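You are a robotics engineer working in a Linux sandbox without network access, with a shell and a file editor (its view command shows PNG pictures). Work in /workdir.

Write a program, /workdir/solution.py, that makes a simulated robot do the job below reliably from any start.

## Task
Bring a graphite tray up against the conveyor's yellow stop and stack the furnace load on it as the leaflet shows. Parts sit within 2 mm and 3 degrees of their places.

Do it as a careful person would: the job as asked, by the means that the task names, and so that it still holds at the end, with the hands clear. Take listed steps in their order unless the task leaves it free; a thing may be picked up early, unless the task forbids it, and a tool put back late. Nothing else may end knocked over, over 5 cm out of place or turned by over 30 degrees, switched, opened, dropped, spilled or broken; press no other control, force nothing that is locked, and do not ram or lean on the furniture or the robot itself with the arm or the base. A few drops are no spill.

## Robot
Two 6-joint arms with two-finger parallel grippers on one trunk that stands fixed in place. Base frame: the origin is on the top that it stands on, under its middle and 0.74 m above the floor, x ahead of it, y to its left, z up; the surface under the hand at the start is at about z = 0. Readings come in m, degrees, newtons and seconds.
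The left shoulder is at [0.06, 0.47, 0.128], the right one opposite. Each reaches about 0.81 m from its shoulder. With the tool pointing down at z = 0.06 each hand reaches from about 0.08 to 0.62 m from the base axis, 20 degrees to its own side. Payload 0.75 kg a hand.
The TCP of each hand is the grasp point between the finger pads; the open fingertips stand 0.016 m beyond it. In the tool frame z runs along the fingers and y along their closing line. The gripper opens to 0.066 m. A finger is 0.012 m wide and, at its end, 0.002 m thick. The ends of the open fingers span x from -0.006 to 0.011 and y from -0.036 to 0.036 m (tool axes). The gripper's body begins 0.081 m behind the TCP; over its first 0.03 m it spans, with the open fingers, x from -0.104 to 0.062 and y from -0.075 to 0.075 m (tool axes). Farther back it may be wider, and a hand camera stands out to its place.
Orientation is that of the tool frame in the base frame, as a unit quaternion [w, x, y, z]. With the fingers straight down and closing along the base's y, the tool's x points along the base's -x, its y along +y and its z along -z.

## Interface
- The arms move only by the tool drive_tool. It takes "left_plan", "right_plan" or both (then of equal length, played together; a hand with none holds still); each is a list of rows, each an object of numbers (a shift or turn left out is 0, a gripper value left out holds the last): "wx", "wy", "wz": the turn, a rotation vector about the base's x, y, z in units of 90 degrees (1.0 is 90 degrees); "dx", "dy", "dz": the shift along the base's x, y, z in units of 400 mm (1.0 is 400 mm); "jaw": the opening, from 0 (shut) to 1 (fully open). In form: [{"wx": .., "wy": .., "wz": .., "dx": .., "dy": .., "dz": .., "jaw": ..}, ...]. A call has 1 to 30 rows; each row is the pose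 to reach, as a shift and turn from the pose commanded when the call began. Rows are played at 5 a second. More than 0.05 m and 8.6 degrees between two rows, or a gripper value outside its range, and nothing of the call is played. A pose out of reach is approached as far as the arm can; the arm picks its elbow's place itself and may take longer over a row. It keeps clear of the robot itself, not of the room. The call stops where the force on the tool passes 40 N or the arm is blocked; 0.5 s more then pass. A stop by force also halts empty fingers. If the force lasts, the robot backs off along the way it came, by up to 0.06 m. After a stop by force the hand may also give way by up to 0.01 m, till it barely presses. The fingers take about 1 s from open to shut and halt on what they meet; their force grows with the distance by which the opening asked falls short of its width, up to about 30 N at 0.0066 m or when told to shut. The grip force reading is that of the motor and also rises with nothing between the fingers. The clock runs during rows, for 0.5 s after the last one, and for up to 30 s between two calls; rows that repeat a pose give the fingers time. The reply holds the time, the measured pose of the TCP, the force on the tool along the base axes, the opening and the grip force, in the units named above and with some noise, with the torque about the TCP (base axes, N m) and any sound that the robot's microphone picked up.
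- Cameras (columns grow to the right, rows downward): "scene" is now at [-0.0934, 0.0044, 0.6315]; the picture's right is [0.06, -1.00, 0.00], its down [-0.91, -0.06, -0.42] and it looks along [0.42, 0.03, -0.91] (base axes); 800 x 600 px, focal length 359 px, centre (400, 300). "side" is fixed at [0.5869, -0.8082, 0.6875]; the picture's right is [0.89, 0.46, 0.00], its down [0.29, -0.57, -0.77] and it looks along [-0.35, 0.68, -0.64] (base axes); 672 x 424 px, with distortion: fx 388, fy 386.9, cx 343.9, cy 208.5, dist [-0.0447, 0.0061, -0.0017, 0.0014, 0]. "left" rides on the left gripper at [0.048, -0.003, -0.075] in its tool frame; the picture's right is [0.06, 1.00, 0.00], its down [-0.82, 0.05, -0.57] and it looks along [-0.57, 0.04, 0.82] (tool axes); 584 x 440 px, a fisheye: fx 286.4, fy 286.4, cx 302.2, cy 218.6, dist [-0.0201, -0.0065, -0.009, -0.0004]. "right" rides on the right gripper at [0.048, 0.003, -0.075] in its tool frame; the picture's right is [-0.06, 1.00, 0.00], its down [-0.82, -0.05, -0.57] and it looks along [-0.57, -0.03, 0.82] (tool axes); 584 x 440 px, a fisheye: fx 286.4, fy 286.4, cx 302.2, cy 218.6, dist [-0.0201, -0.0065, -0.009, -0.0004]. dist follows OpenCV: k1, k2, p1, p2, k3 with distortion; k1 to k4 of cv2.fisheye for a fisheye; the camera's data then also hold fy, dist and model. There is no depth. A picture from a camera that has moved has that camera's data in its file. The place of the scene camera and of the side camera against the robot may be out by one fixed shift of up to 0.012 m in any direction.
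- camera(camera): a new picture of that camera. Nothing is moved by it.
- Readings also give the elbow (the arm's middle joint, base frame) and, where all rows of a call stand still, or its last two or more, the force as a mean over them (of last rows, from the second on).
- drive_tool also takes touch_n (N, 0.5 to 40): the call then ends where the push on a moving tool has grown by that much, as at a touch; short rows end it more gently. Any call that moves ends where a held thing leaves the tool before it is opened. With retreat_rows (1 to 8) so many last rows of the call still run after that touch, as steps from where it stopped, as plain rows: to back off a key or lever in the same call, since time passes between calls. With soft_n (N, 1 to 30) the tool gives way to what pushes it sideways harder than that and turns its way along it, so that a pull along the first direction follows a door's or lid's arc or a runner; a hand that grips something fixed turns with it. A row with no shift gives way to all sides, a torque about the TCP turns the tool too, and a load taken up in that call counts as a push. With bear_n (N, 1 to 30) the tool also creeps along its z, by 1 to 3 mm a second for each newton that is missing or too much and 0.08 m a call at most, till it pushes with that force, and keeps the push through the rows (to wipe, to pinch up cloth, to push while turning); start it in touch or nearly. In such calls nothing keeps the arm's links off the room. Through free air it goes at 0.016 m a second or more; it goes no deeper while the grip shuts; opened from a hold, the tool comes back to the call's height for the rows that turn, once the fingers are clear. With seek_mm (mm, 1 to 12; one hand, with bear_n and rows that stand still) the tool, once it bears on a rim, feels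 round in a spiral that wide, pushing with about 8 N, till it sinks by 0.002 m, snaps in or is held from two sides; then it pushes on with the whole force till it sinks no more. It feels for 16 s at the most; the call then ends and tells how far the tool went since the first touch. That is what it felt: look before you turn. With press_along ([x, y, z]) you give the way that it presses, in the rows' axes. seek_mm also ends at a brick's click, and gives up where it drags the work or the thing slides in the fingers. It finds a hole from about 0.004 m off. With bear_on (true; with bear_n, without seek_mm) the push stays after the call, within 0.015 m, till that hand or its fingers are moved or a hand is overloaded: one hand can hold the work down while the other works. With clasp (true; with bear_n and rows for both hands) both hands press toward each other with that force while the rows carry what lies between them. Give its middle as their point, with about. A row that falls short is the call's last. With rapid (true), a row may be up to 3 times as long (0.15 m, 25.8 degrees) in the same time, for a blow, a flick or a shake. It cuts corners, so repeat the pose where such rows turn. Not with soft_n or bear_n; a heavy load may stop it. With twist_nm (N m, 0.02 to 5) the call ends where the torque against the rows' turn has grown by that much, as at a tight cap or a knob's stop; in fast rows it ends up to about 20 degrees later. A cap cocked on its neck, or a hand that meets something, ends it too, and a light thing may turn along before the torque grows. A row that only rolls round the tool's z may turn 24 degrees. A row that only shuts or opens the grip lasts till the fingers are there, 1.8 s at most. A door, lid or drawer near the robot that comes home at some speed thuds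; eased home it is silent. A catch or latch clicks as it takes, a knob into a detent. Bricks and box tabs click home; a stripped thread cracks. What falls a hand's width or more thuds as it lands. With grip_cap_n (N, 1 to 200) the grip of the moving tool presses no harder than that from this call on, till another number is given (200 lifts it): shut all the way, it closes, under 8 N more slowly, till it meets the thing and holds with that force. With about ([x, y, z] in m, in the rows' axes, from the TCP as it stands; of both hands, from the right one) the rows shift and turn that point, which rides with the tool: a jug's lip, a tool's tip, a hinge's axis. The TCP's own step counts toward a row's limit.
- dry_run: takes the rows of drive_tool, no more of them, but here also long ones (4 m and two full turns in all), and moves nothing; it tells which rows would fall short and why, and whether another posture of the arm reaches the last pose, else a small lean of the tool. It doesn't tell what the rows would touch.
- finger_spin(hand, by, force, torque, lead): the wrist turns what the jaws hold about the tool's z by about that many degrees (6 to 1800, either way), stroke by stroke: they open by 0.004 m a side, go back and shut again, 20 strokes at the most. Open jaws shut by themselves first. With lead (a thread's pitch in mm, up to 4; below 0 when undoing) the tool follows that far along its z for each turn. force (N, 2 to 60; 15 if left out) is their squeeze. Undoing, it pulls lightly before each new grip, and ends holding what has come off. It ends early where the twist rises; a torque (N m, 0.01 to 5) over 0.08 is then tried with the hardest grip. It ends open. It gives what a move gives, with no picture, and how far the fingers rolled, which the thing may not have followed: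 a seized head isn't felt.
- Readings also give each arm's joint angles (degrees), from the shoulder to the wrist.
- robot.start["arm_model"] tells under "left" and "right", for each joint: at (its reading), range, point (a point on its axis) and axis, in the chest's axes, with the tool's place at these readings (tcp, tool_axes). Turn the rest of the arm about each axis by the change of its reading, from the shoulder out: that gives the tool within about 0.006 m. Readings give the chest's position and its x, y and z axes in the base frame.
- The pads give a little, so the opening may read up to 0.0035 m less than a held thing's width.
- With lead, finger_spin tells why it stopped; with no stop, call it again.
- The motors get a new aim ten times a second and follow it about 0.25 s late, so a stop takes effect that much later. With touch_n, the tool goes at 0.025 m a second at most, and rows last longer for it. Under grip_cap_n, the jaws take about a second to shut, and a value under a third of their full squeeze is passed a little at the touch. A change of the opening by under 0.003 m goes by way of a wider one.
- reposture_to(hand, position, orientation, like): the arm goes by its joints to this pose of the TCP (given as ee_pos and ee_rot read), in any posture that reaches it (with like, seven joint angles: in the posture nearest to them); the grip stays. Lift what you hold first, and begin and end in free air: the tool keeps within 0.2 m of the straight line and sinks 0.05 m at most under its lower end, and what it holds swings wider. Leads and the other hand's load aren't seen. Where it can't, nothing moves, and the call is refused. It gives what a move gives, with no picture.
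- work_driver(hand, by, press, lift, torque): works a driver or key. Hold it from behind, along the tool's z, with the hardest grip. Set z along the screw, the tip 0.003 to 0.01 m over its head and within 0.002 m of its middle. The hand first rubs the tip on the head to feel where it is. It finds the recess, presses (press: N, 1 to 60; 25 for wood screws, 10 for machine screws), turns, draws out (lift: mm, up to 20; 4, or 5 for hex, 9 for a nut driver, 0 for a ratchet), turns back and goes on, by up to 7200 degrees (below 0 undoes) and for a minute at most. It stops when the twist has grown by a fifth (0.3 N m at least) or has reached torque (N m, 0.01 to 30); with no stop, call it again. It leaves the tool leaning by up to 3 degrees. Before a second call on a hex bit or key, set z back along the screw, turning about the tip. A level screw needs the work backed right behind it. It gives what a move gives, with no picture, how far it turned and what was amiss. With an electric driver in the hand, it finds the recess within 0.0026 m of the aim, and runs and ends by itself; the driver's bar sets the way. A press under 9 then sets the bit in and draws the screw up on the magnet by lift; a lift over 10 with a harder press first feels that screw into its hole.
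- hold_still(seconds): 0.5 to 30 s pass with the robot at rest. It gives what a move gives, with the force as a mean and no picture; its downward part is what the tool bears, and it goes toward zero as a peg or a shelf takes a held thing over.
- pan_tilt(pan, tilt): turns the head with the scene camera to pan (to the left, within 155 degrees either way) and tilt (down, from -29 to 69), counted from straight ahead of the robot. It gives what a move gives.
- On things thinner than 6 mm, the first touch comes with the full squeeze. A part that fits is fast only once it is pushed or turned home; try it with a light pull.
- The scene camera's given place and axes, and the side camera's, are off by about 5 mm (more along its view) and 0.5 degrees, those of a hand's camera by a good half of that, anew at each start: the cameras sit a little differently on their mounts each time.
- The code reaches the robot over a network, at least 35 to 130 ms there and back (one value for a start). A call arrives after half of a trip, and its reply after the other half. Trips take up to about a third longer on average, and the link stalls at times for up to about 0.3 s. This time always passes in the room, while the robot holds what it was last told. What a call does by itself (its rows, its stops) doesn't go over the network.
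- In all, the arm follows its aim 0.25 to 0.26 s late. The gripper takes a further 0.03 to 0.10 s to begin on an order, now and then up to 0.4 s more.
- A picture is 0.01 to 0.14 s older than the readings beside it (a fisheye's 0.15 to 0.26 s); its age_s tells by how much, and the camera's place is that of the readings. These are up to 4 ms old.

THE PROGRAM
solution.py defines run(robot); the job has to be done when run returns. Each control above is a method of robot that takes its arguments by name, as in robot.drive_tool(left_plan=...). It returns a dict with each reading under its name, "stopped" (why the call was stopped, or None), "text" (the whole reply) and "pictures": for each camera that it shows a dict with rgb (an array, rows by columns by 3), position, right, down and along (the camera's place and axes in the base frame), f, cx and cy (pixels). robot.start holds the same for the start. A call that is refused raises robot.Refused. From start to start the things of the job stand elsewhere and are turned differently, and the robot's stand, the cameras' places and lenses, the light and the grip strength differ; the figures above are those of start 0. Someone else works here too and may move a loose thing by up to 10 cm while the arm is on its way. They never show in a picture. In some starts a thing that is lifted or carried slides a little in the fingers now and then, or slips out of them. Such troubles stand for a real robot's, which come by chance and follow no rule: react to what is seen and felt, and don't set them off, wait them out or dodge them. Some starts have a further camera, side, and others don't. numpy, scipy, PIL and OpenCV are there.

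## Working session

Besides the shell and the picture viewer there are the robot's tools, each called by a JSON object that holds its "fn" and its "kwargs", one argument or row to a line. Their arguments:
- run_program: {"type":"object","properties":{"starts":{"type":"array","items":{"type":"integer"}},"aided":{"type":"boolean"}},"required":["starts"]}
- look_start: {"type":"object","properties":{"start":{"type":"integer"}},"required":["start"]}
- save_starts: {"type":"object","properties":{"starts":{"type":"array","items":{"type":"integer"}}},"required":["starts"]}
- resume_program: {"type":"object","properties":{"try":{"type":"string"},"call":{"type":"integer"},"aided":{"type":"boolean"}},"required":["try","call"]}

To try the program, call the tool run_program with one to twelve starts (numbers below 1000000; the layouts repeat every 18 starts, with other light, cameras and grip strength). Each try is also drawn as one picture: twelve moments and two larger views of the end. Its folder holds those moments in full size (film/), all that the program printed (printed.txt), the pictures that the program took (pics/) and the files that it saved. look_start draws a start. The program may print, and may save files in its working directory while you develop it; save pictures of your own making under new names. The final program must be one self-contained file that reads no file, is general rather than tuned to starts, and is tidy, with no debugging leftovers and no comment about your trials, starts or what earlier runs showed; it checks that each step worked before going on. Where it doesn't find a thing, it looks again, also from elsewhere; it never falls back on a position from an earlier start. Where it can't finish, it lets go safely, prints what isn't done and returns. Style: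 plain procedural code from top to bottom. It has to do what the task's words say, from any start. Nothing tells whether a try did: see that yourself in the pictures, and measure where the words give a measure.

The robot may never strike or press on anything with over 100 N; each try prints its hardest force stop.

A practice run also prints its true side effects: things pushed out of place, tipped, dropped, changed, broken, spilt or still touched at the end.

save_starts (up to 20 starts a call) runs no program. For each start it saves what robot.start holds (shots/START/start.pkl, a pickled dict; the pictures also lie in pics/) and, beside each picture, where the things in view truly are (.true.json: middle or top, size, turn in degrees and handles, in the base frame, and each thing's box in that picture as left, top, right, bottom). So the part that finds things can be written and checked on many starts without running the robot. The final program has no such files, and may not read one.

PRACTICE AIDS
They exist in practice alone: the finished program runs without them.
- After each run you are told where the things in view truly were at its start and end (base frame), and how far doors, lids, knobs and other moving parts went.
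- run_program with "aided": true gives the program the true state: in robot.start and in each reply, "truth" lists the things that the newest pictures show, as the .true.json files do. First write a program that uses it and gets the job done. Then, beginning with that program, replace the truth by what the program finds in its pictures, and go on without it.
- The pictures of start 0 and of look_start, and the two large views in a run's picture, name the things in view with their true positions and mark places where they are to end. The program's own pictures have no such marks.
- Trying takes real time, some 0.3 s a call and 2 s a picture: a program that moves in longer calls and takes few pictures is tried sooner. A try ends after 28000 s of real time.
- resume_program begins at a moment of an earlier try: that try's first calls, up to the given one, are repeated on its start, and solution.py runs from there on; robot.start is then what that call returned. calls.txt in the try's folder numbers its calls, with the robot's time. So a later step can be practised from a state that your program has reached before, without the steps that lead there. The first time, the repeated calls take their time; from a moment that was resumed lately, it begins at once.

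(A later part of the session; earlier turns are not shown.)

```bash
cd /workdir; sed -n 361,710p src/c_see.py
```

```text
                guess = frame(np.r_[cells.mean(0), 0], (0, 0, np.arctan2(along[1], along[0]) + side)) @ frame((0, 0.02, 0))
                pose = guess @ planar(search(lambda trials: agreement(guess @ planar(trials)), np.diag([0.012, 0.02, 4 * DEG]) ** 2))
                if agreement(pose) > best:
                    best, found = agreement(pose), pose
    return found


def find_conveyor(w):
    """Looks with the scene camera, and failing that with each hand from several places."""
    for arm, spot in [(None, None)] * 2 + list(product(w.arms, [(0.3, -0.1, 0), (0.3, 0.1, 0), (0.3, -0.3, 0), (0.3, 0.3, 0)])):
        if arm:
            joints = view_of(w, arm, spot, 0.38, tilt=0.0)[1]
            if joints is None:
                continue
            go(w, arm, joints)
        name = arm.name if arm else "scene"
        pose = sight_conveyor(develop(w.robot.camera(camera=name)["pictures"][name], arm))
        if pose is not None:
            w.conveyor, w.card = pose, pose @ frame((RAIL_OUT + 0.02, 0.19, 0))
            renew_doubt(w, 48, [15 * MM, 15 * MM, 2 * DEG])
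            return
    raise Setback("the conveyor was not found")


def tray_on_belt(w, pics, others):
    """The rough pose of a tray besides these others, as a stretch of the belt that shows no green."""
    stations = np.arange(0, BELT_END, 2 * MM)
    green, seen = np.zeros(len(stations)), np.zeros(len(stations))
    for pic in pics:
        spots = carry(w.conveyor, grid(np.linspace(-0.06, 0.06, 13), stations, [BELT_TOP + 3 * MM]))
        classes = look_up(pic.classes, pixels_of(pic, spots), UNSEEN)
        weight = (classes != UNSEEN) * ((pic.pose[2, 3] - BELT_TOP) / norm(spots - pic.pose[:3, 3], axis=1)) ** 6
        green += (weight * (classes == GREEN)).reshape(13, -1).sum(0)
        seen += weight.reshape(13, -1).sum(0)
    green, known = green / (seen + 1e-9), seen > 0.3
    centres = stations[(stations > TRAY_Y - 4 * MM) & (stations < BELT_END - TRAY_Y)]
    off = np.abs(stations - centres[:, None])
    on, beside = (off < TRAY_Y) & known, (off > TRAY_Y) & (off < TRAY_Y + 14 * MM) & known
    scores = ((beside * green).sum(1) - (on * green).sum(1)) / 14 - (on.sum(1) < 90)
    for tray in others:
        scores[np.abs(centres - along_belt(w, tray.pose)) < 2 * TRAY_Y - 6 * MM] = -1
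    return w.conveyor @ frame((0, centres[np.argmax(scores)], BELT_TOP + TRAY_THICK)) if scores.max() > 0.1 else None


def find_trays(w, pics):
    for index in range(len(w.trays), 2):
        pose = tray_on_belt(w, pics, w.trays)
        if pose is not None:
            w.trays.append(Record(kind="tray", index=index, pose=pose, held=False))
            doubt_tray(w, w.trays[-1], 4 * MM, DEG)


def find_card(w, pics):
    """Locates the leaflet as a rectangle that is brighter in red than what is around it."""
    slant = np.hypot(1, CARD_LEAN)
    outline = rectangle(0, CARD_TOP * slant, -CARD_HALF, CARD_HALF, 0, (14, 20))
    outward = np.cross(outline[:, 3:6] - outline[:, :3], (0, 0, 1))
    outward /= norm(outward, axis=1, keepdims=True)
    plane = spin(1, -np.arctan2(1, CARD_LEAN))
    strips = [np.vstack([carry(plane, middles(outline) + side * width * outward) for width in (0.005, 0.015, 0.035)]) for side in (-1, 1)]
    reds = [np.where((pic.classes == UNSEEN) | covered(pic, pic.pose, placed(w.conveyor, conveyor_solids()), 2 * MM),
                     np.nan, np.log(pic.soft[..., 0] + 10)) for pic in pics]
    guess = w.conveyor @ frame((RAIL_OUT + 0.08, 0.19, 0))

    def contrast(trials):
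        total = 0
        for pic, red in zip(pics, reds):
            inner, outer = (look_up(red, pixels_of(pic, carry(guess @ planar(trials), strip)), np.nan) for strip in strips)
            total = total + np.nansum(np.clip(inner - outer, -0.5, 0.8), -1)
        return total

    found = search(contrast, np.diag([0.04, 0.06, 8 * DEG]) ** 2, 10)
    if contrast(found) > 30:
        w.card = guess @ planar(found)
    return contrast(found) > 30


def find_fingers(arm, pics):
    """Shifts the camera on its mount until the fingers' outline is darker inside than outside."""
    light = np.log(np.mean([pic.soft.sum(2) for pic in pics], 0) + 30)
    edges = finger_edges(pics[0].opening)
    starts, ends = (project(pics[0], carry(inv(arm.mount), points)).reshape(2, -1, 2) for points in (edges[:, :3], edges[:, 3:6]))
    outward = (ends - starts)[..., ::-1] * (1, -1)
    outward *= (outward * (starts - starts.mean(1, keepdims=True))).sum(2, keepdims=True)
    outward = (outward / norm(outward, axis=2, keepdims=True)).reshape(-1, 2)

    def contrast(shifts):
        pixels = project(pics[0], carry(inv(arm.mount @ frame(shifts)), middles(edges)))
        steps = [look_up(light, pixels + width * outward, 0) - look_up(light, pixels - width * outward, 0) for width in (1.5, 4, 9)]
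        return np.clip(steps, -0.3, 0.3).sum((0, -1))

    arm.mount = arm.mount @ frame(max((search(contrast, np.eye(3) * (5 * MM) ** 2, 10) for _ in range(3)), key=contrast))
    arm.fingers_found = True


def calibrate(w, arm, views):
    """Looks at the conveyor from several sides, then fits all those pictures afresh with what they taught."""
    before, conveyor, doubt, trays = dict(vars(arm)), w.conveyor, w.doubt.copy(), list(w.trays)
    for _ in range(3):
        pics = [look_at(w, [arm], carry(w.conveyor, (0, along, BELT_TOP + 0.02)), span, turn * DEG, tilt * DEG)
                for along, span, turn, tilt in views]
        pics = sorted(filter(None, pics), key=lambda pic: pic.fitted)
        if pics:
            find_fingers(arm, pics)
        for _ in range(2):
            find_trays(w, [pic for pic in pics if pic.fitted])
            renew_doubt(w, 18 * arm.index, arm_doubt())
            for pic in pics:
                fit_scene(w, pic)
        if sum(pic.fitted and pic.matched[1] > 0.57 * pic.shown[1] for pic in pics) >= len(views) - 1:
            return pics
        arm.offsets, arm.base, arm.mount, arm.fingers_found = before["offsets"], before["base"], before["mount"], False
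        w.conveyor, w.doubt, w.trays = conveyor, doubt.copy(), list(trays)
        views = [(along + 0.02, span + 0.03, -turn, tilt - 7) for along, span, turn, tilt in views]
    raise Setback(f"the {arm.name} arm could not be calibrated")


# ---------------------------------------------------------------- finding the things

def fit_thing(w, pic, kind, pose, sigmas, but=None):
    """Fits a part or a tray from a first guess, within these errors of its shift and of its turn.
    Gives its pose, the share of its edges that are in sight, and how well those match."""
    spread, state = np.diag(np.square(sigmas)), np.zeros(6)
    solids = [solid for solid in obstacles(w, but, *load_of(w, but)) if distance([pose[:3, 3]], [solid])[0] < 0.12]
    back, span = inv(pic.pose), norm(pose[:3, 3] - pic.pose[:3, 3])
    wide = np.clip(max(sigmas[:2]) / span * pic.lens["f"], 1.3, 5)

    def poses_at(state):
        return [back @ frame(state[:3]) @ pose @ frame(turn=state[3:])]

    for scales in ([wide, (wide + 1.3) / 2, 1.3], [1.3, 0.9]):
        here = pic.pose @ poses_at(state)[0]
        if kind == "tray":
            body = edges = tray_in_sight(w, pic, pic.pose, but, here, solids)
        else:
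            edges = part_edges(kind, carry(inv(here), pic.pose[:3, 3]))
            body = in_sight(pic, pic.pose, here, edges, solids)
        state, _, matched, shown = track(pic, [body], poses_at, state, spread, scales)
    return Record(kind=kind, pose=pic.pose @ poses_at(state)[0], sight=len(body) / max(1, len(edges)), span=span,
                  match=matched[0] / (shown[0] + 1e-9), evidence=matched[0] - 0.5 * shown[0])


def part_sigmas(shift, lift, lean):
    return [shift, shift, lift, lean, lean, 1e-5]


def refind_tray(w, tray):
    """Looks for a tray that has been moved along the belt, or has fallen onto what lay below it."""
    along, others = along_belt(w, tray.pose), [other for other in w.trays if other is not tray]
    last, flat = tray.pose, BELT_TOP + TRAY_THICK
    put_tray(w, tray, raised(last, -1))
    pics = [look_at(w, w.arms[:1], carry(w.conveyor, (0, along + shift, flat)), 0.26, RANDOM.uniform(25, 55) * DEG) for shift in (-0.1, 0.06, 0)]
    pics = list(filter(None, pics))
    guesses = [pose for pose in [tray_on_belt(w, pics, others), last] if pose is not None]
    guesses += [w.conveyor @ frame((0, along + shift, flat + (front + rear) / 2), ((rear - front) / (2 * TRAY_Y), 0, 0))
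                for front, rear, shift in product(*[MM * np.array([0, 40, 20])] * 2, MM * np.array([0, 12, -12, 24, -24, 36, 48, 60]))]
    best = Record(match=0, evidence=0, pose=last)
    for guess in guesses if pics else []:
        for _ in range(2):
            fit = fit_thing(w, pics[-1], "tray", guess, [4 * MM, 6 * MM, 5 * MM, 3 * DEG, 2 * DEG, 2 * DEG], tray)
            best, guess = max(best, fit, key=lambda f: f.evidence), fit.pose
        if best.match > 0.75:
            break
    put_tray(w, tray, best.pose)
    if best.match < 0.55:
        raise Setback("a tray was not found")
    doubt_tray(w, tray, 2 * MM, DEG, 2 * MM, DEG)
    if abs(best.pose[2, 3] - flat) < 2.5 * MM and lean_of(best.pose) < 2 * DEG:
        put_tray(w, tray, frame(np.r_[best.pose[:2, 3], flat], turn_of(best.pose) * (0, 0, 1)))
        doubt_tray(w, tray, 2 * MM, DEG)
    for pic in pics[::-1]:
        fit_scene(w, pic)


def grounds(w):
    """What a loose part can rest on: the table, the belt and the trays, each with its height."""
    trays = [Record(solid=thing_solids(tray)[0], height=tray.pose[2, 3], tray=tray) for tray in w.trays if not tray.held]
    return [Record(solid=box(-1, 1, -1, 1, -1, 0), height=0, tray=None, colour=BLUE),
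            Record(solid=placed(w.conveyor, conveyor_solids())[3], height=BELT_TOP, tray=None, colour=GREEN)] + trays


def pale_areas(pic, area, colour):
    """The pixels of an area of this colour that are paler than round about."""
    red, green, blue = np.moveaxis(cv2.GaussianBlur(pic.soft, (0, 0), 0.8), -1, 0)
    depth = ((blue if colour == BLUE else green) - red) / (red + green + blue + 30)
    small, weight = depth[2::4, 2::4], (area & (depth > 0.04))[2::4, 2::4].astype(np.float32)
    around = 0.04
    for _ in range(3):
        plain = weight * (small > around - 0.025)
        around = (cv2.GaussianBlur(plain * small, (0, 0), 12) + 1e-4 * small.max()) / (cv2.GaussianBlur(plain, (0, 0), 12) + 1e-4)
    return depth < cv2.resize(around, depth.shape[::-1]) - 0.05


def disc(radius):
    return cv2.getStructuringElement(cv2.MORPH_ELLIPSE, (2 * int(radius) + 1,) * 2)


def busy_areas(pic, area, tray):
    """The pixels of a tray among edges that are not its own. Its sheen makes brightness useless."""
    light = np.log(cv2.GaussianBlur(pic.soft.sum(2), (0, 0), 0.8) + 30)
    edges = (cv2.morphologyEx(light, cv2.MORPH_GRADIENT, np.ones((3, 3))) > 0.14) * cv2.erode(area.astype(np.uint8), disc(3))
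    pose = pic.trays.get(tray.index, tray.pose)
    own = tray_edges(carry(inv(pose), pic.pose[:3, 3]), True)
    pieces = pixels_of(pic, carry(pose, own[own[:, 7] > 0, :6].reshape(-1, 3))).reshape(-1, 2, 2)
    cv2.polylines(edges, list(np.round(pieces).astype(np.int32)), False, 0, 5)
    per_mm = pic.lens["f"] * MM / max(0.12, pic.pose[2, 3] - pose[2, 3])
    return cv2.morphologyEx(cv2.morphologyEx(edges, cv2.MORPH_CLOSE, disc(9 * per_mm)), cv2.MORPH_OPEN, disc(3 * per_mm)) > 0


def stands_out(pic, area, ground):
    """For each pixel of a ground's area: +1 where something seems to lie on it, else -1."""
    marked = busy_areas(pic, area, ground.tray) if ground.tray else pale_areas(pic, area, ground.colour)
    return (area * (2 * marked - 1)).astype(np.float32)


def at_height(pic, pixels, height):
    directions = rays(pic, pixels) @ pic.pose[:3, :3].T
    return pic.pose[:3, 3] + directions * ((height - pic.pose[2, 3]) / np.minimum(directions[..., 2], -0.05))[..., None]


def match_outline(pic, evidence, kind, pose):
    """Slides a part's outline over the evidence; gives the best score and its pose."""
    centre = carry(pose, half_way(kind))
    per_mm = pic.lens["f"] * MM / norm(centre - pic.pose[:3, 3])
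    half, reach = int(30 * per_mm), int(20 * per_mm)
    corner = np.round(pixels_of(pic, centre)).astype(int) - half
    outline = np.zeros((2 * half + 1, 2 * half + 1), np.uint8)
    for radius, bottom, top in SHAPES[kind].steps:
        corners = pixels_of(pic, carry(pose, np.vstack([hoop(radius, z, 24) for z in (bottom, top)]))) - corner
        cv2.fillConvexPoly(outline, cv2.convexHull(np.round(corners * 8).astype(np.int32)), 1, shift=3)
    halo = cv2.dilate(outline, disc(5 * per_mm)) - outline
    template = (outline / outline.sum() - halo / halo.sum()).astype(np.float32) / 2
    size = 2 * (half + reach) + 1
    window = cv2.warpAffine(evidence, np.c_[np.eye(2), reach - corner], (size, size))
    _, score, _, at = cv2.minMaxLoc(cv2.matchTemplate(window, template, cv2.TM_CCORR))
    moved = at_height(pic, pixels_of(pic, centre) + at - reach, centre[2])
    return score, frame(moved - centre) @ pose


def identify(w, pic, evidence, spot, lacking, last):
    """The part that best explains a patch at this spot, or None. The kinds that are lacking are
    favoured, and so is the part that was last seen here; those alone may have fallen over or
    strayed onto the conveyor."""
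    guesses = [(last.kind, last.pose)] if last else []
    for kind, shape in SHAPES.items():
        was_here = last is not None and last.kind == kind
        may_have_fallen = w.begun and (kind in lacking or was_here and fallen(last))
        for lean in [0] + (shape.falls if may_have_fallen else []) if spot[2] < MM or was_here or kind in lacking else []:
            outlines = [match_outline(pic, evidence, kind, frame(spot) @ resting(kind, heading, lean))
                        for heading in np.arange(18 if 0 < lean < np.pi else 1) * 20 * DEG]
            guesses += [(kind, pose) for outline, pose in sorted(outlines, key=lambda found: -found[0])[:4] if outline > 0.25]
    fits, uneven, solids = [], spot[2] > BELT_TOP + MM, obstacles(w)
    for kind, pose in guesses:
        sigmas = part_sigmas(2 * MM, 1.5 * MM if uneven else MM, (8 if abs(pose[2, 2]) < 0.7 else 4 if uneven else 0.2) * DEG)
        fit = fit_thing(w, pic, kind, pose, sigmas)
        as_before = last is not None and last.kind == kind and fit.pose[:3, 2] @ last.pose[:3, 2] > 0.9
        fit.score = fit.match + max(0.3 * as_before, match_outline(pic, evidence, kind, fit.pose)[0])
        fit.score -= 0.1 * fallen(fit) + 0.1 * (kind not in lacking and not as_before)
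        if fit.sight > 0.5 and fit.match > 0.5 and fit.score > (0.9 if as_before else 1.1) and distance([centre_of(fit)], solids)[0] > 4 * MM:
            fits.append(fit)
    return max(fits, key=lambda fit: fit.score, default=None)


def open_view(w, pic, points):
    """Which points the picture shows well enough to find a part there."""
    reach = points - pic.pose[:3, 3]
    good = (norm(reach, axis=1) < 0.4) & (-reach[:, 2] > 0.6 * norm(reach, axis=1))
    for corner in hoop(15 * MM, 0, 4):
        good &= look_up(pic.classes, pixels_of(pic, points + corner), UNSEEN) != UNSEEN
    good[good] = ~hidden(pic.pose[:3, 3], points[good], room_solids(w) + [thing_solids(tray)[0] for tray in w.trays])
    return good


def patches(w, pic, evidence, height):
    """The spots at this height where something of a part's size stands out."""
    steps = np.arange(-110, 111) * 3 * MM
    spots = grid(pic.pose[0, 3] + steps, pic.pose[1, 3] + steps, [height + 0.01])
    plan = look_up(evidence, pixels_of(pic, spots), 0).reshape(len(steps), -1).astype(np.float32)
    blob = cv2.GaussianBlur(plan, (0, 0), 3) - cv2.GaussianBlur(plan, (0, 0), 9)
    peaks = np.flatnonzero((blob > 0.3) & (blob == cv2.dilate(blob, np.ones((9, 9)))) & (cv2.GaussianBlur(plan, (0, 0), 3) > -0.2))
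    peaks = peaks[open_view(w, pic, spots[peaks])]
    return list(spots[peaks[np.argsort(-blob.ravel()[peaks])]] - (0, 0, 0.01))


def loose_parts(w):
    return [part for part in w.parts if not part.held and not part.place]


def lacking_kinds(w):
    return [kind for kind, shape in SHAPES.items() if sum(part.kind == kind for part in w.parts) < shape.count]


def forget(w, part):
    w.parts = [other for other in w.parts if other is not part]
    w.last_seen = centre_of(part)


def note_parts(w, pic):
    """Brings the list of loose parts up to date with what the picture shows."""
    loose, eye, last_seen = loose_parts(w), pic.pose[:3, 3], w.last_seen
    centres = np.array([centre_of(part) for part in loose]).reshape(-1, 3)
    doubted = [part for part, shown, centre in zip(loose, open_view(w, pic, centres), centres)
               if shown and norm(centre - eye) < max(0.25, part.span)]
    lacking = lacking_kinds(w)
    astray = w.begun and (lacking or any(centre_of(part)[2] > BELT_TOP for part in doubted))
    for part in doubted:
        forget(w, part)
    surfaces = grounds(w)[:None if astray else 1]
    which = cast(eye, pic.rays @ pic.pose[:3, :3].T, [ground.solid for ground in surfaces] + obstacles(w), 1.5 * MM)[1]
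    for index, ground in enumerate(surfaces):
        evidence = stands_out(pic, spread_out(pic, which == index) & (pic.classes != UNSEEN), ground)
        known = [(np.r_[centre_of(part)[:2], ground.height], part) for part in doubted if 0 < centre_of(part)[2] - ground.height < 30 * MM]
        for spot, last in known + [(spot, None) for spot in patches(w, pic, evidence, ground.height)]:
            if any(norm(centre_of(part) - spot - (0, 0, 0.01)) < 20 * MM for part in w.parts):
                continue
            fit = identify(w, pic, evidence, spot, lacking, last)
            if fit is None or any(norm(centre_of(part) - centre_of(fit)) < 19 * MM for part in w.parts):
                continue
            same = [part for part in doubted if norm(centre_of(part) - centre_of(fit)) < 12 * MM]
            part = same[0] if same else Record(span=np.inf, held=False, place=None, moves=0, failures=0)
            if fit.span < 1.3 * part.span or norm(centre_of(part) - centre_of(fit)) > 4 * MM:
                part.kind, part.pose, part.span = fit.kind, fit.pose, fit.span
            w.parts.append(part)
            doubted = [other for other in doubted if other is not part]
    w.last_seen = centre_of(doubted[0]) if doubted else last_seen


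def seek_parts(w, enough, radius=1.0):
    """Looks outward from where a part was last seen, until enough is found or all has been seen."""
    cells = grid(np.arange(-0.02, 0.68, 0.02), np.arange(-0.56, 0.59, 0.02), [0.01])
    for ground in sorted(grounds(w), key=lambda ground: ground.height) if w.begun else []:
        over = distance(cells * (1, 1, 0) + (0, 0, ground.height - 5 * MM), [ground.solid]) < 0
        cells[over, 2] = ground.height + 0.01
    reach = np.min([norm(cells[:, :2] - arm.shoulder[:2], axis=1) for arm in w.arms], 0)
    centre = w.last_seen
    cells = cells[(reach < 0.69) & (distance(cells, room_solids(w)) > 8 * MM) & (norm(cells[:, :2] - centre[:2], axis=1) < radius)]
    while len(cells) and not enough():
        worth = np.exp(-norm(cells[:, :2] - centre[:2], axis=1) / 0.15)
        target = np.argmax((norm(cells[:, None] - cells, axis=2) < 0.1) @ worth)
        pic = look_at(w, w.arms, cells[target], RANDOM.uniform(0.22, 0.28) if w.begun else 0.28, RANDOM.uniform(-30, 30) * DEG)
        done = norm(cells - cells[target], axis=1) < (0.03 if pic else 0.06)
        if pic:
            note_parts(w, pic)
            done |= open_view(w, pic, cells)
        cells = cells[~done]
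    return enough()
```

```bash
cd /workdir; sed -n 1,350p src/d_job.py
```

```text
# ---------------------------------------------------------------- choosing grips

def cheapest(arm, poses, costs, points, solids, limit=np.inf):
    """Which of these tool poses costs least, with its strain and any tight squeeze on the way in."""
    ways = poses[:, None] @ frame(np.outer((0, 0.2, 0.55, 1), (0, 0, -HOVER)))
    costs = costs + strain(arm, joints_for(arm, ways[:, [0, -1]])).max(1)
    solids = [solid for solid in solids if distance(poses[::50, :3, 3], [solid]).min() < 0.2] + [box(-1, 1, -1, 1, -1, -2 * MM)]
    order, found = np.argsort(costs), None
    for batch in np.split(order, np.arange(8, len(order), 48)):
        if costs[batch[0]] >= limit:
            break
        room = clearance(ways[batch], points, solids).min(1)
        total = np.where(room > 0.8 * MM, costs[batch] + (np.maximum(0, 6 * MM - room) / (2 * MM)) ** 2, np.inf)
        if total.min() < limit:
            limit, found = total.min(), batch[np.argmin(total)]
    return (np.inf, None) if found is None else (limit, poses[found])


def gripping(kind, heading, tilt, roll=0.0, shift=0.0):
    """The tool's pose in a grip on a part that stands at the origin."""
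    return raised(pointing(heading, tilt, roll), SHAPES[kind].tips) @ frame(np.multiply.outer(shift, (1, 0, 0)) - (TIP_X, 0, TIP_Z))


def upright_grips(part, tilt_costs):
    """Tool poses, their costs and the width to span, given what each tilt costs afterwards."""
    heading, tilt, roll, shift = grid(np.arange(24) * 15 * DEG, np.arange(len(TILTS)), (-10 * DEG, 0, 10 * DEG), (-2 * MM, 0, 2 * MM)).T
    tilt, axis = tilt.astype(int), carry(part.pose, (0, 0, SHAPES[part.kind].tips))
    poses = frame(axis - (0, 0, SHAPES[part.kind].tips)) @ gripping(part.kind, heading, TILTS[tilt], roll, shift)
    costs = tilt_costs[tilt] + np.abs(TILTS[tilt]) / (20 * DEG) + np.abs(roll) / (5 * DEG) + np.abs(shift) / (2 * MM)
    return [(poses, costs, SHAPES[part.kind].width)]


def fallen_grips(part):
    """Grips across a fallen part, the better the more they lean toward its top, so that it can be
    stood up; and grips on its ends, with which it can only be moved."""
    shape, axis = SHAPES[part.kind], part.pose[:3, 2]
    facing_top, on_head = np.arctan2(axis[1], axis[0]), axis[2] < -0.7
    inward = frame((-TIP_X, 0, 5 * MM - TIP_Z))
    heading, tilt, roll = grid(np.arange(0, 360, 15 if on_head else 180), np.arange(-45, 46, 5), (-15, 0, 15)).T * DEG
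    across = frame(carry(part.pose, (0, 0, 3 * MM if on_head else shape.waist))) @ pointing(facing_top + heading, tilt, roll) @ inward
    grips = [(across, np.arccos(-across[:, :3, 2] @ axis) / (5 * DEG) - 9 + np.abs(roll) / (3 * DEG), 2 * shape.steps[0, 0])]
    if not on_head:
        heading, tilt = grid((-90, 90), np.arange(-40, 41, 5)).T * DEG
        ends = frame(centre_of(part)) @ pointing(facing_top + heading, tilt) @ inward
        grips.append((ends, 15 + np.abs(tilt) / (20 * DEG), shape.steps[-1, 2] + 4 * MM))
    return grips


def plan_grip(w, arm, part, tilt_costs, limit=np.inf):
    """The best grip on a part: its cost, the tool's pose and the opening."""
    best = (np.inf, None, None)
    for poses, costs, width in fallen_grips(part) if fallen(part) else upright_grips(part, tilt_costs):
        for opening in width + MM * np.array([16, 11, 7]):
            cost, pose = cheapest(arm, poses, costs, hand_points(opening), obstacles(w), min(limit, best[0]))
            if pose is not None:
                best = cost, pose, opening
    return best


def plan_release(w, arm, grip, width, target, costs=0):
    """The cost of the best tool pose in which to set a part down on the target, and that pose."""
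    poses = target @ spin(2, np.arange(48) * 7.5 * DEG) @ inv(grip)
    return cheapest(arm, poses, costs, hand_points(width + 14 * MM), obstacles(w))


def release_costs(w, arm, kind, target):
    return np.array([plan_release(w, arm, inv(gripping(kind, 0.0, tilt)), SHAPES[kind].width, target)[0] for tilt in TILTS])


def best_grip(w, parts, tilt_costs=(0 * TILTS, 0 * TILTS), per_move=3):
    """The cheapest of all grips on these parts by either arm: its cost, the arm and the part."""
    best = (np.inf, None, None)
    choices = [(2 * part.failures + per_move * part.moves + 0.5 * arm.parked, arm, part) for arm in w.arms for part in parts]
    for weight, arm, part in sorted(choices, key=lambda c: c[0] + 5 * norm(c[2].pose[:3, 3] - c[1].shoulder)):
        if norm(part.pose[:3, 3] - arm.shoulder) < 0.75:
            cost = weight + plan_grip(w, arm, part, tilt_costs[arm.index], best[0] - weight)[0]
            if cost < best[0]:
                best = cost, arm, part
    return best


def plan_aside(w, arm, taker):
    """The tool's pose with the held part on a clear spot of the table where the taker can fetch it:
    so that the part ends upright if that can be done, else on its side, else as it was picked up."""
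    part, grip = arm.holds, arm.grip
    spots = grid(np.arange(0.07, 0.5, 0.01), np.arange(-0.45, 0.3, 0.01), [0])
    room = distance(spots + (0, 0, 0.01), obstacles(w))
    reach = np.array([norm(spots[:, :2] - other.shoulder[:2], axis=1) for other in (arm, taker)])
    costs = np.maximum(0, (0.1 if arm.righting else 0.06) - room) / 0.01 + np.maximum(0, np.abs(reach - 0.38) - 0.1).sum(0) / 0.03
    costs += norm(spots[:, :2] - part.pose[:2, 3], axis=1)
    squared = grip @ spin(2, np.arctan2(-grip[1, 0], grip[1, 1]))
    leans = [lean for lean in DEG * np.arange(0, 41, 10) if lean < SHAPES[part.kind].rights] + [90 * DEG, 110 * DEG, 125 * DEG]
    stances = [squared @ inv(resting(part.kind, 0.0, sign * lean)) for lean in leans for sign in (1, -1)]
    for stance in [stance for stance in stances if stance[2, 2] < -0.6 and abs(grip[1, 2]) < 0.5] + [arm.stance]:
        whims = RANDOM.uniform(0, 2 * arm.righting, 48)
        options = [(costs[i], *plan_release(w, arm, stance, arm.opening + MM, frame(spots[i]), whims)) for i in np.argsort(costs)[:150:10]]
        _, cost, pose = min(options, key=lambda option: option[0] + option[1])
        if cost < 8 or (stance is arm.stance and pose is not None):
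            return pose
    raise Setback("there is no free spot on the table")


# ---------------------------------------------------------------- picking up and setting down

def backed_off(pose, by=HOVER):
    return pose @ frame((0, 0, -by))


def descend(w, arm, pose, part=None):
    """Comes in to this pose along the tool's axis, once a last look has shown the part still there."""
    start = backed_off(pose, 0.7 * HOVER)
    settle(w, arm, joints_for(arm, start), MM, 2, pose[:3, 2])
    if part and part.failures < 3:
        fit = fit_thing(w, photo(w, arm), part.kind, part.pose, part_sigmas(2 * MM, MM, 3 * DEG), part)
        if fit.sight > 0.3 and (fit.match < 0.4 or norm(centre_of(fit) - centre_of(part)) > 5 * MM):
            raise Setback(f"the {part.kind} has been moved")
    drive(w, arm, straight(arm, start, raised(pose, 1.5 * MM), 5 * MM))
    miss = tool_at(arm)[:3, 3] - pose[:3, 3]
    if norm(np.cross(miss, pose[:3, 2])) > 5 * MM or miss[2] > 9 * MM:
        raise Setback(f"the {arm.name} hand did not get to its grip")
    if miss[2] > 1.5 * MM:
        dip(w, arm, miss[2] - 0.5 * MM)


def close_on(w, arm, thing, narrowest, widest):
    """Shuts the jaws, which bring the thing between them into line, and checks what they hold.
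    Notes its pose in the tool's frame (`grip`) and that of the ground below it (`stance`)."""
    opening = arm.opening
    set_jaws(w, arm, 0)
    if not narrowest < arm.opening < widest:
        set_jaws(w, arm, opening)
        raise Setback(f"the {arm.name} hand missed the {thing.kind}")
    grip, pivot = inv(tool_at(arm)) @ thing.pose, frame((TIP_X, 0, TIP_Z))
    if abs(grip[1, 2]) < 0.5:
        grip = pivot @ frame(turn=np.cross(grip[:3, 2], (0, -grip[1, 2], 0))) @ inv(pivot) @ grip
        grip[1, 3] = 0
    lowest = carry(thing.pose, thing_points(thing.kind))[:, 2].min()
    arm.stance, arm.righting = inv(tool_at(arm)) @ frame(np.r_[thing.pose[:2, 3], lowest]), fallen(thing)
    arm.holds, arm.grip, arm.grasp, thing.held = thing, grip, grip, True


def let_go(w, arm, play=15.5 * MM):
    thing, arm.holds, arm.grip = arm.holds, None, None
    thing.held = False
    set_jaws(w, arm, arm.opening + play)


def withdraw(w, arm):
    """Draws the hand straight back, edging away from anything that it or its load would graze."""
    here, points, solids = tool_at(arm), moving_points(arm, arm.opening), obstacles(w)
    sides = frame(np.vstack([(0, 0, 0), hoop(4 * MM, 2 * MM, 8)])[:9 if arm.holds else 1]) @ here
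    if arm.holds and arm.righting:
        sides = raised(sides, 8 * MM)
    room = clearance(sides[:, None] @ frame(np.outer((0.2, 0.5, 0.75, 1), (0, 0, -HOVER))), points, solids).min(1)
    side = sides[np.argmax(np.minimum(room, 4 * MM))]
    drive(w, arm, np.vstack([straight(arm, here, side), straight(arm, side, backed_off(side))]))


def measure_grip(w, arm, pic):
    """Finds from a picture how the held part sits in the fingers, if it can be made out. A picture
    is least sure of distance, so the height at which it was gripped counts too, unless it has slid."""
    part, tool = arm.holds, tool_at(arm)
    sigmas, corners = part_sigmas(2.5 * MM, 2.5 * MM, 4 * DEG), thing_points(part.kind)
    fits = [fit_thing(w, pic, part.kind, part.pose, np.multiply(share, sigmas)) for share in (0.3, 1)]
    if max(fit.match for fit in fits) < 0.66:
        pads = tool @ frame((TIP_X, 0, TIP_Z - 4 * MM))
        slides = [pads @ frame((x * MM, 0, z * MM), (0, turn * DEG, 0)) @ inv(pads)
                  for x, z, turn in product((-5, 0, 5), (0, 5), (-14, 0, 14))]
        fits += [fit_thing(w, pic, part.kind, slide @ part.pose, sigmas) for slide in slides]
    fit = max(fits, key=lambda f: f.match - 0.015 / MM * norm(carry(f.pose, corners) - carry(part.pose, corners), axis=1).mean())
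    if fit.match < 0.45:
        return False
    middle = (0, 0, SHAPES[part.kind].tips + 4 * MM)
    sight = carry(fit.pose, middle) - pic.pose[:3, 3]
    rise = (carry(fit.pose, middle) - carry(tool @ arm.grasp, middle)) @ fit.pose[:3, 2]
    if abs(rise) > 2.2 * MM:
        arm.grasp, rise = inv(tool) @ fit.pose, 0
    part.pose = frame(SHAPES[part.kind].looms * tool[:3, 2] - 0.5 * rise * sight / (sight @ fit.pose[:3, 2])) @ fit.pose
    arm.grip = inv(tool) @ part.pose
    return True


def pick(w, arm, part, tilt_costs=0 * TILTS):
    """Picks a part up after a close look, for it may have been moved. Which way a fallen one points
    shows only from straight above."""
    kind, was_fallen, before = part.kind, fallen(part), None
    part.failures += 1
    for looks in range(5):
        _, pose, opening = plan_grip(w, arm, part, tilt_costs)
        if pose is None:
            raise Setback(f"there is no grip on the {kind}")
        move = inv(tool_at(arm)) @ backed_off(pose)
        if looks and norm(move[:3, 3]) < 20 * MM and norm(turn_of(move)) < 8 * DEG and norm(centre_of(part) - before) < 5 * MM:
            break
        before = centre_of(part)
        if was_fallen and not looks:
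            pic = look_at(w, [arm], centre_of(part), 0.16, RANDOM.uniform(-45, 45) * DEG)
            if pic:
                note_parts(w, pic)
        else:
            go(w, arm, joints_for(arm, backed_off(pose)), None if looks else FULL_OPENING)
            learn_bias(arm, joints_for(arm, backed_off(pose)), 0.6)
            if not was_fallen:
                note_parts(w, photo(w, arm))
        if part.kind != kind or fallen(part) != was_fallen or not any(part is other for other in w.parts):
            raise Setback(f"the {kind} is no longer where it was")
    else:
        go(w, arm, joints_for(arm, backed_off(pose)))
    set_jaws(w, arm, opening)
    descend(w, arm, pose, part)
    width = SHAPES[kind].width
    close_on(w, arm, part, *((10 * MM, opening - 4 * MM) if was_fallen else (width - 5 * MM, width + 2 * MM)))
    if part.place:
        part.place.part, part.place = None, None
    withdraw(w, arm)
    if not was_fallen and not measure_grip(w, arm, photo(w, arm)):
        raise Setback(f"the {kind} cannot be made out in the fingers")
    part.failures -= 1


def lower_onto(w, arm, target, gap, tolerance):
    """Lines the held thing up this far above its target and lowers it. Gives how high it stays."""
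    goal = joints_for(arm, raised(target, gap) @ inv(arm.grip))
    settle(w, arm, dipped(arm, goal, -5 * MM), tolerance, 8)
    dip(w, arm, arm.holds.pose[2, 3] - target[2, 3] + 4 * MM)
    return arm.holds.pose[2, 3] - target[2, 3]


def carry_over(w, arm, pose):
    goal = joints_for(arm, raised(pose, 35 * MM))
    go(w, arm, goal)
    learn_bias(arm, goal, 0.6)


def put_aside(w, arm, taker):
    """Sets the held part down on the table. One that had fallen is looked at again afterwards."""
    part, pose = arm.holds, plan_aside(w, arm, taker)
    target = pose @ arm.grip
    carry_over(w, arm, pose)
    if not arm.righting:
        measure_grip(w, arm, photo(w, arm))
    lower_onto(w, arm, target, 3 * MM * arm.righting, 2 * MM)
    relax(w, arm)
    let_go(w, arm)
    part.pose, part.span, part.moves = frame(np.r_[part.pose[:2, 3], 0]), 0.3, part.moves + 1
    withdraw(w, arm)
    if arm.righting:
        forget(w, part)
        count = len(w.parts)
        seek_parts(w, lambda: len(w.parts) > count, 0.15)


def move_aside(w, parts, taker=None):
    """Moves whichever of these parts is easiest to grip to a clear spot, if any can be gripped."""
    _, arm, part = best_grip(w, parts)
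    if arm:
        pick(w, arm, part)
        put_aside(w, arm, taker or w.arms[1])
    return arm is not None


def make_room(w):
    """Moves the parts that the finished stack would put out of reach."""
    stack = placed(w.conveyor, [box(-TRAY_X, TRAY_X, 0, 2 * TRAY_Y, 0, STACK_TOP)])
    bare = Record(**{**vars(w), "parts": [], "reserved": stack})
    for _ in range(8):
        near = [part for part in loose_parts(w) if part.kind != "ring" and distance([part.pose[:3, 3]], stack)[0] < 0.11]
        if not move_aside(w, [part for part in near if fallen(part) or best_grip(bare, [part], per_move=0)[0] > 5 + 2 * part.failures]):
            return


# ---------------------------------------------------------------- loading a tray

def places_on(tray, kind):
    """`part` is the part at a place, and `done` tells whether it is taken to sit right."""
    return [Record(kind=kind, tray=tray, seat=frame(xy + (-RECESS,)), part=None, done=False, failures=0, reseatings=0)
            for xy in (SEATS if kind == "post" else POCKETS)]


def seat(w, arm, place):
    """Sets the held part into its pocket or seat. If it lands on the rim it stays high, or turns in
    the fingers so that it leans away from that side; then it is lifted and tried again."""
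    part, tray, shape = arm.holds, place.tray, SHAPES[place.kind]
    turn, nudge = np.eye(4), np.zeros(3)
    for tries in range(5):
        same_way = bool(tries) * (24 - np.abs(np.arange(48) - 24))
        pose = plan_release(w, arm, arm.grip, shape.width, tray.pose @ place.seat @ turn, same_way)[1]
        if pose is None:
            raise Setback(f"the {part.kind} cannot be set down as it is held")
        turn = inv(tray.pose @ place.seat) @ pose @ arm.grip
        carry_over(w, arm, pose)
        doubt_tray(w, tray, 0.7 * MM, 0.2 * DEG)
        pic = photo(w, arm)
        if not measure_grip(w, arm, pic):
            raise Setback(f"the {part.kind} cannot be made out in the fingers")
        if tray.index not in pic.trays and not place.failures:
            place.failures, w.lost_tray = 1, tray
            raise Setback("the tray cannot be made out")
        height = lower_onto(w, arm, frame(nudge) @ tray_in(w, pic, tray) @ place.seat @ turn, RECESS, 0.35 * MM)
        measure_grip(w, arm, photo(w, arm))
        lean = part.pose[:3, 2] - tray.pose[:3, 2]
        if height + shape.steps[0, 0] * norm(lean) < RECESS * (0.5 + 0.05 * tries * (1 + place.failures)):
            break
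        if height > 2 * RECESS or tries == 4:
            place.failures, w.lost_tray = place.failures + 1, tray
            raise Setback(f"the {part.kind} does not go into its place")
        if norm(lean) > 3 * DEG:
            nudge += 0.8 * MM * lean / norm(lean)
        shift_tool(w, arm, (0, 0, 20 * MM))
    relax(w, arm)
    let_go(w, arm)
    part.place, place.part, place.done = place, part, True
    withdraw(w, arm)
    if sight_place(w, photo(w, arm), place).match < 0.55:
        inspect(w, [place])


def sight_place(w, pic, place):
    """Fits the part at a place. Its lean there is told truly only by a slanting view from near by."""
    target = tray_in(w, pic, place.tray) @ place.seat
    fit = fit_thing(w, pic, place.kind, target, part_sigmas(1.5 * MM, 1.5 * MM, 4 * DEG), place.part)
    slant = np.arccos(carry(inv(target), pic.pose[:3, 3])[2] / fit.span)
    fit.lean, fit.clear = lean_of(inv(target) @ fit.pose), fit.sight > 0.7 and fit.span < 0.22
    fit.telling = fit.clear and fit.match > 0.55 and 28 * DEG < slant < 50 * DEG
    return fit


def inspect(w, places):
    """Looks at the parts at these places; one that has not gone in leans on the rim. Marks those
    places as not done where the part is askew or has gone."""
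    pics = []
    for place in places:
        limit = (2.8 + 0.3 * place.reseatings) * DEG
        fits = [sight_place(w, pic, place) for pic in pics]
        for turn in (0, 50, -50, 100, -100, 25, -25, None):
            leans = [fit.lean for fit in fits if fit.telling]
            misses = sum(fit.clear and fit.match < 0.55 for fit in fits) - 2 * sum(fit.clear and fit.match > 0.55 for fit in fits)
            if min(leans, default=np.inf) < limit or len(leans) > 2 or misses > 2 or turn is None:
                break
            doubt_tray(w, place.tray, 0.7 * MM, 0.2 * DEG)
            pic = look_at(w, w.arms, centre_of(place.part), 0.17, turn * DEG, 10 * DEG)
            if pic:
                pics.append(pic)
                fits.append(sight_place(w, pic, place))
        if misses > 1 and not any(place.tray.index in pic.trays for pic in pics[-3:]):
            w.lost_tray = place.tray
            raise Setback("the tray cannot be made out")
        if misses > 1:
            forget(w, place.part)
            place.part, place.done = None, False
```

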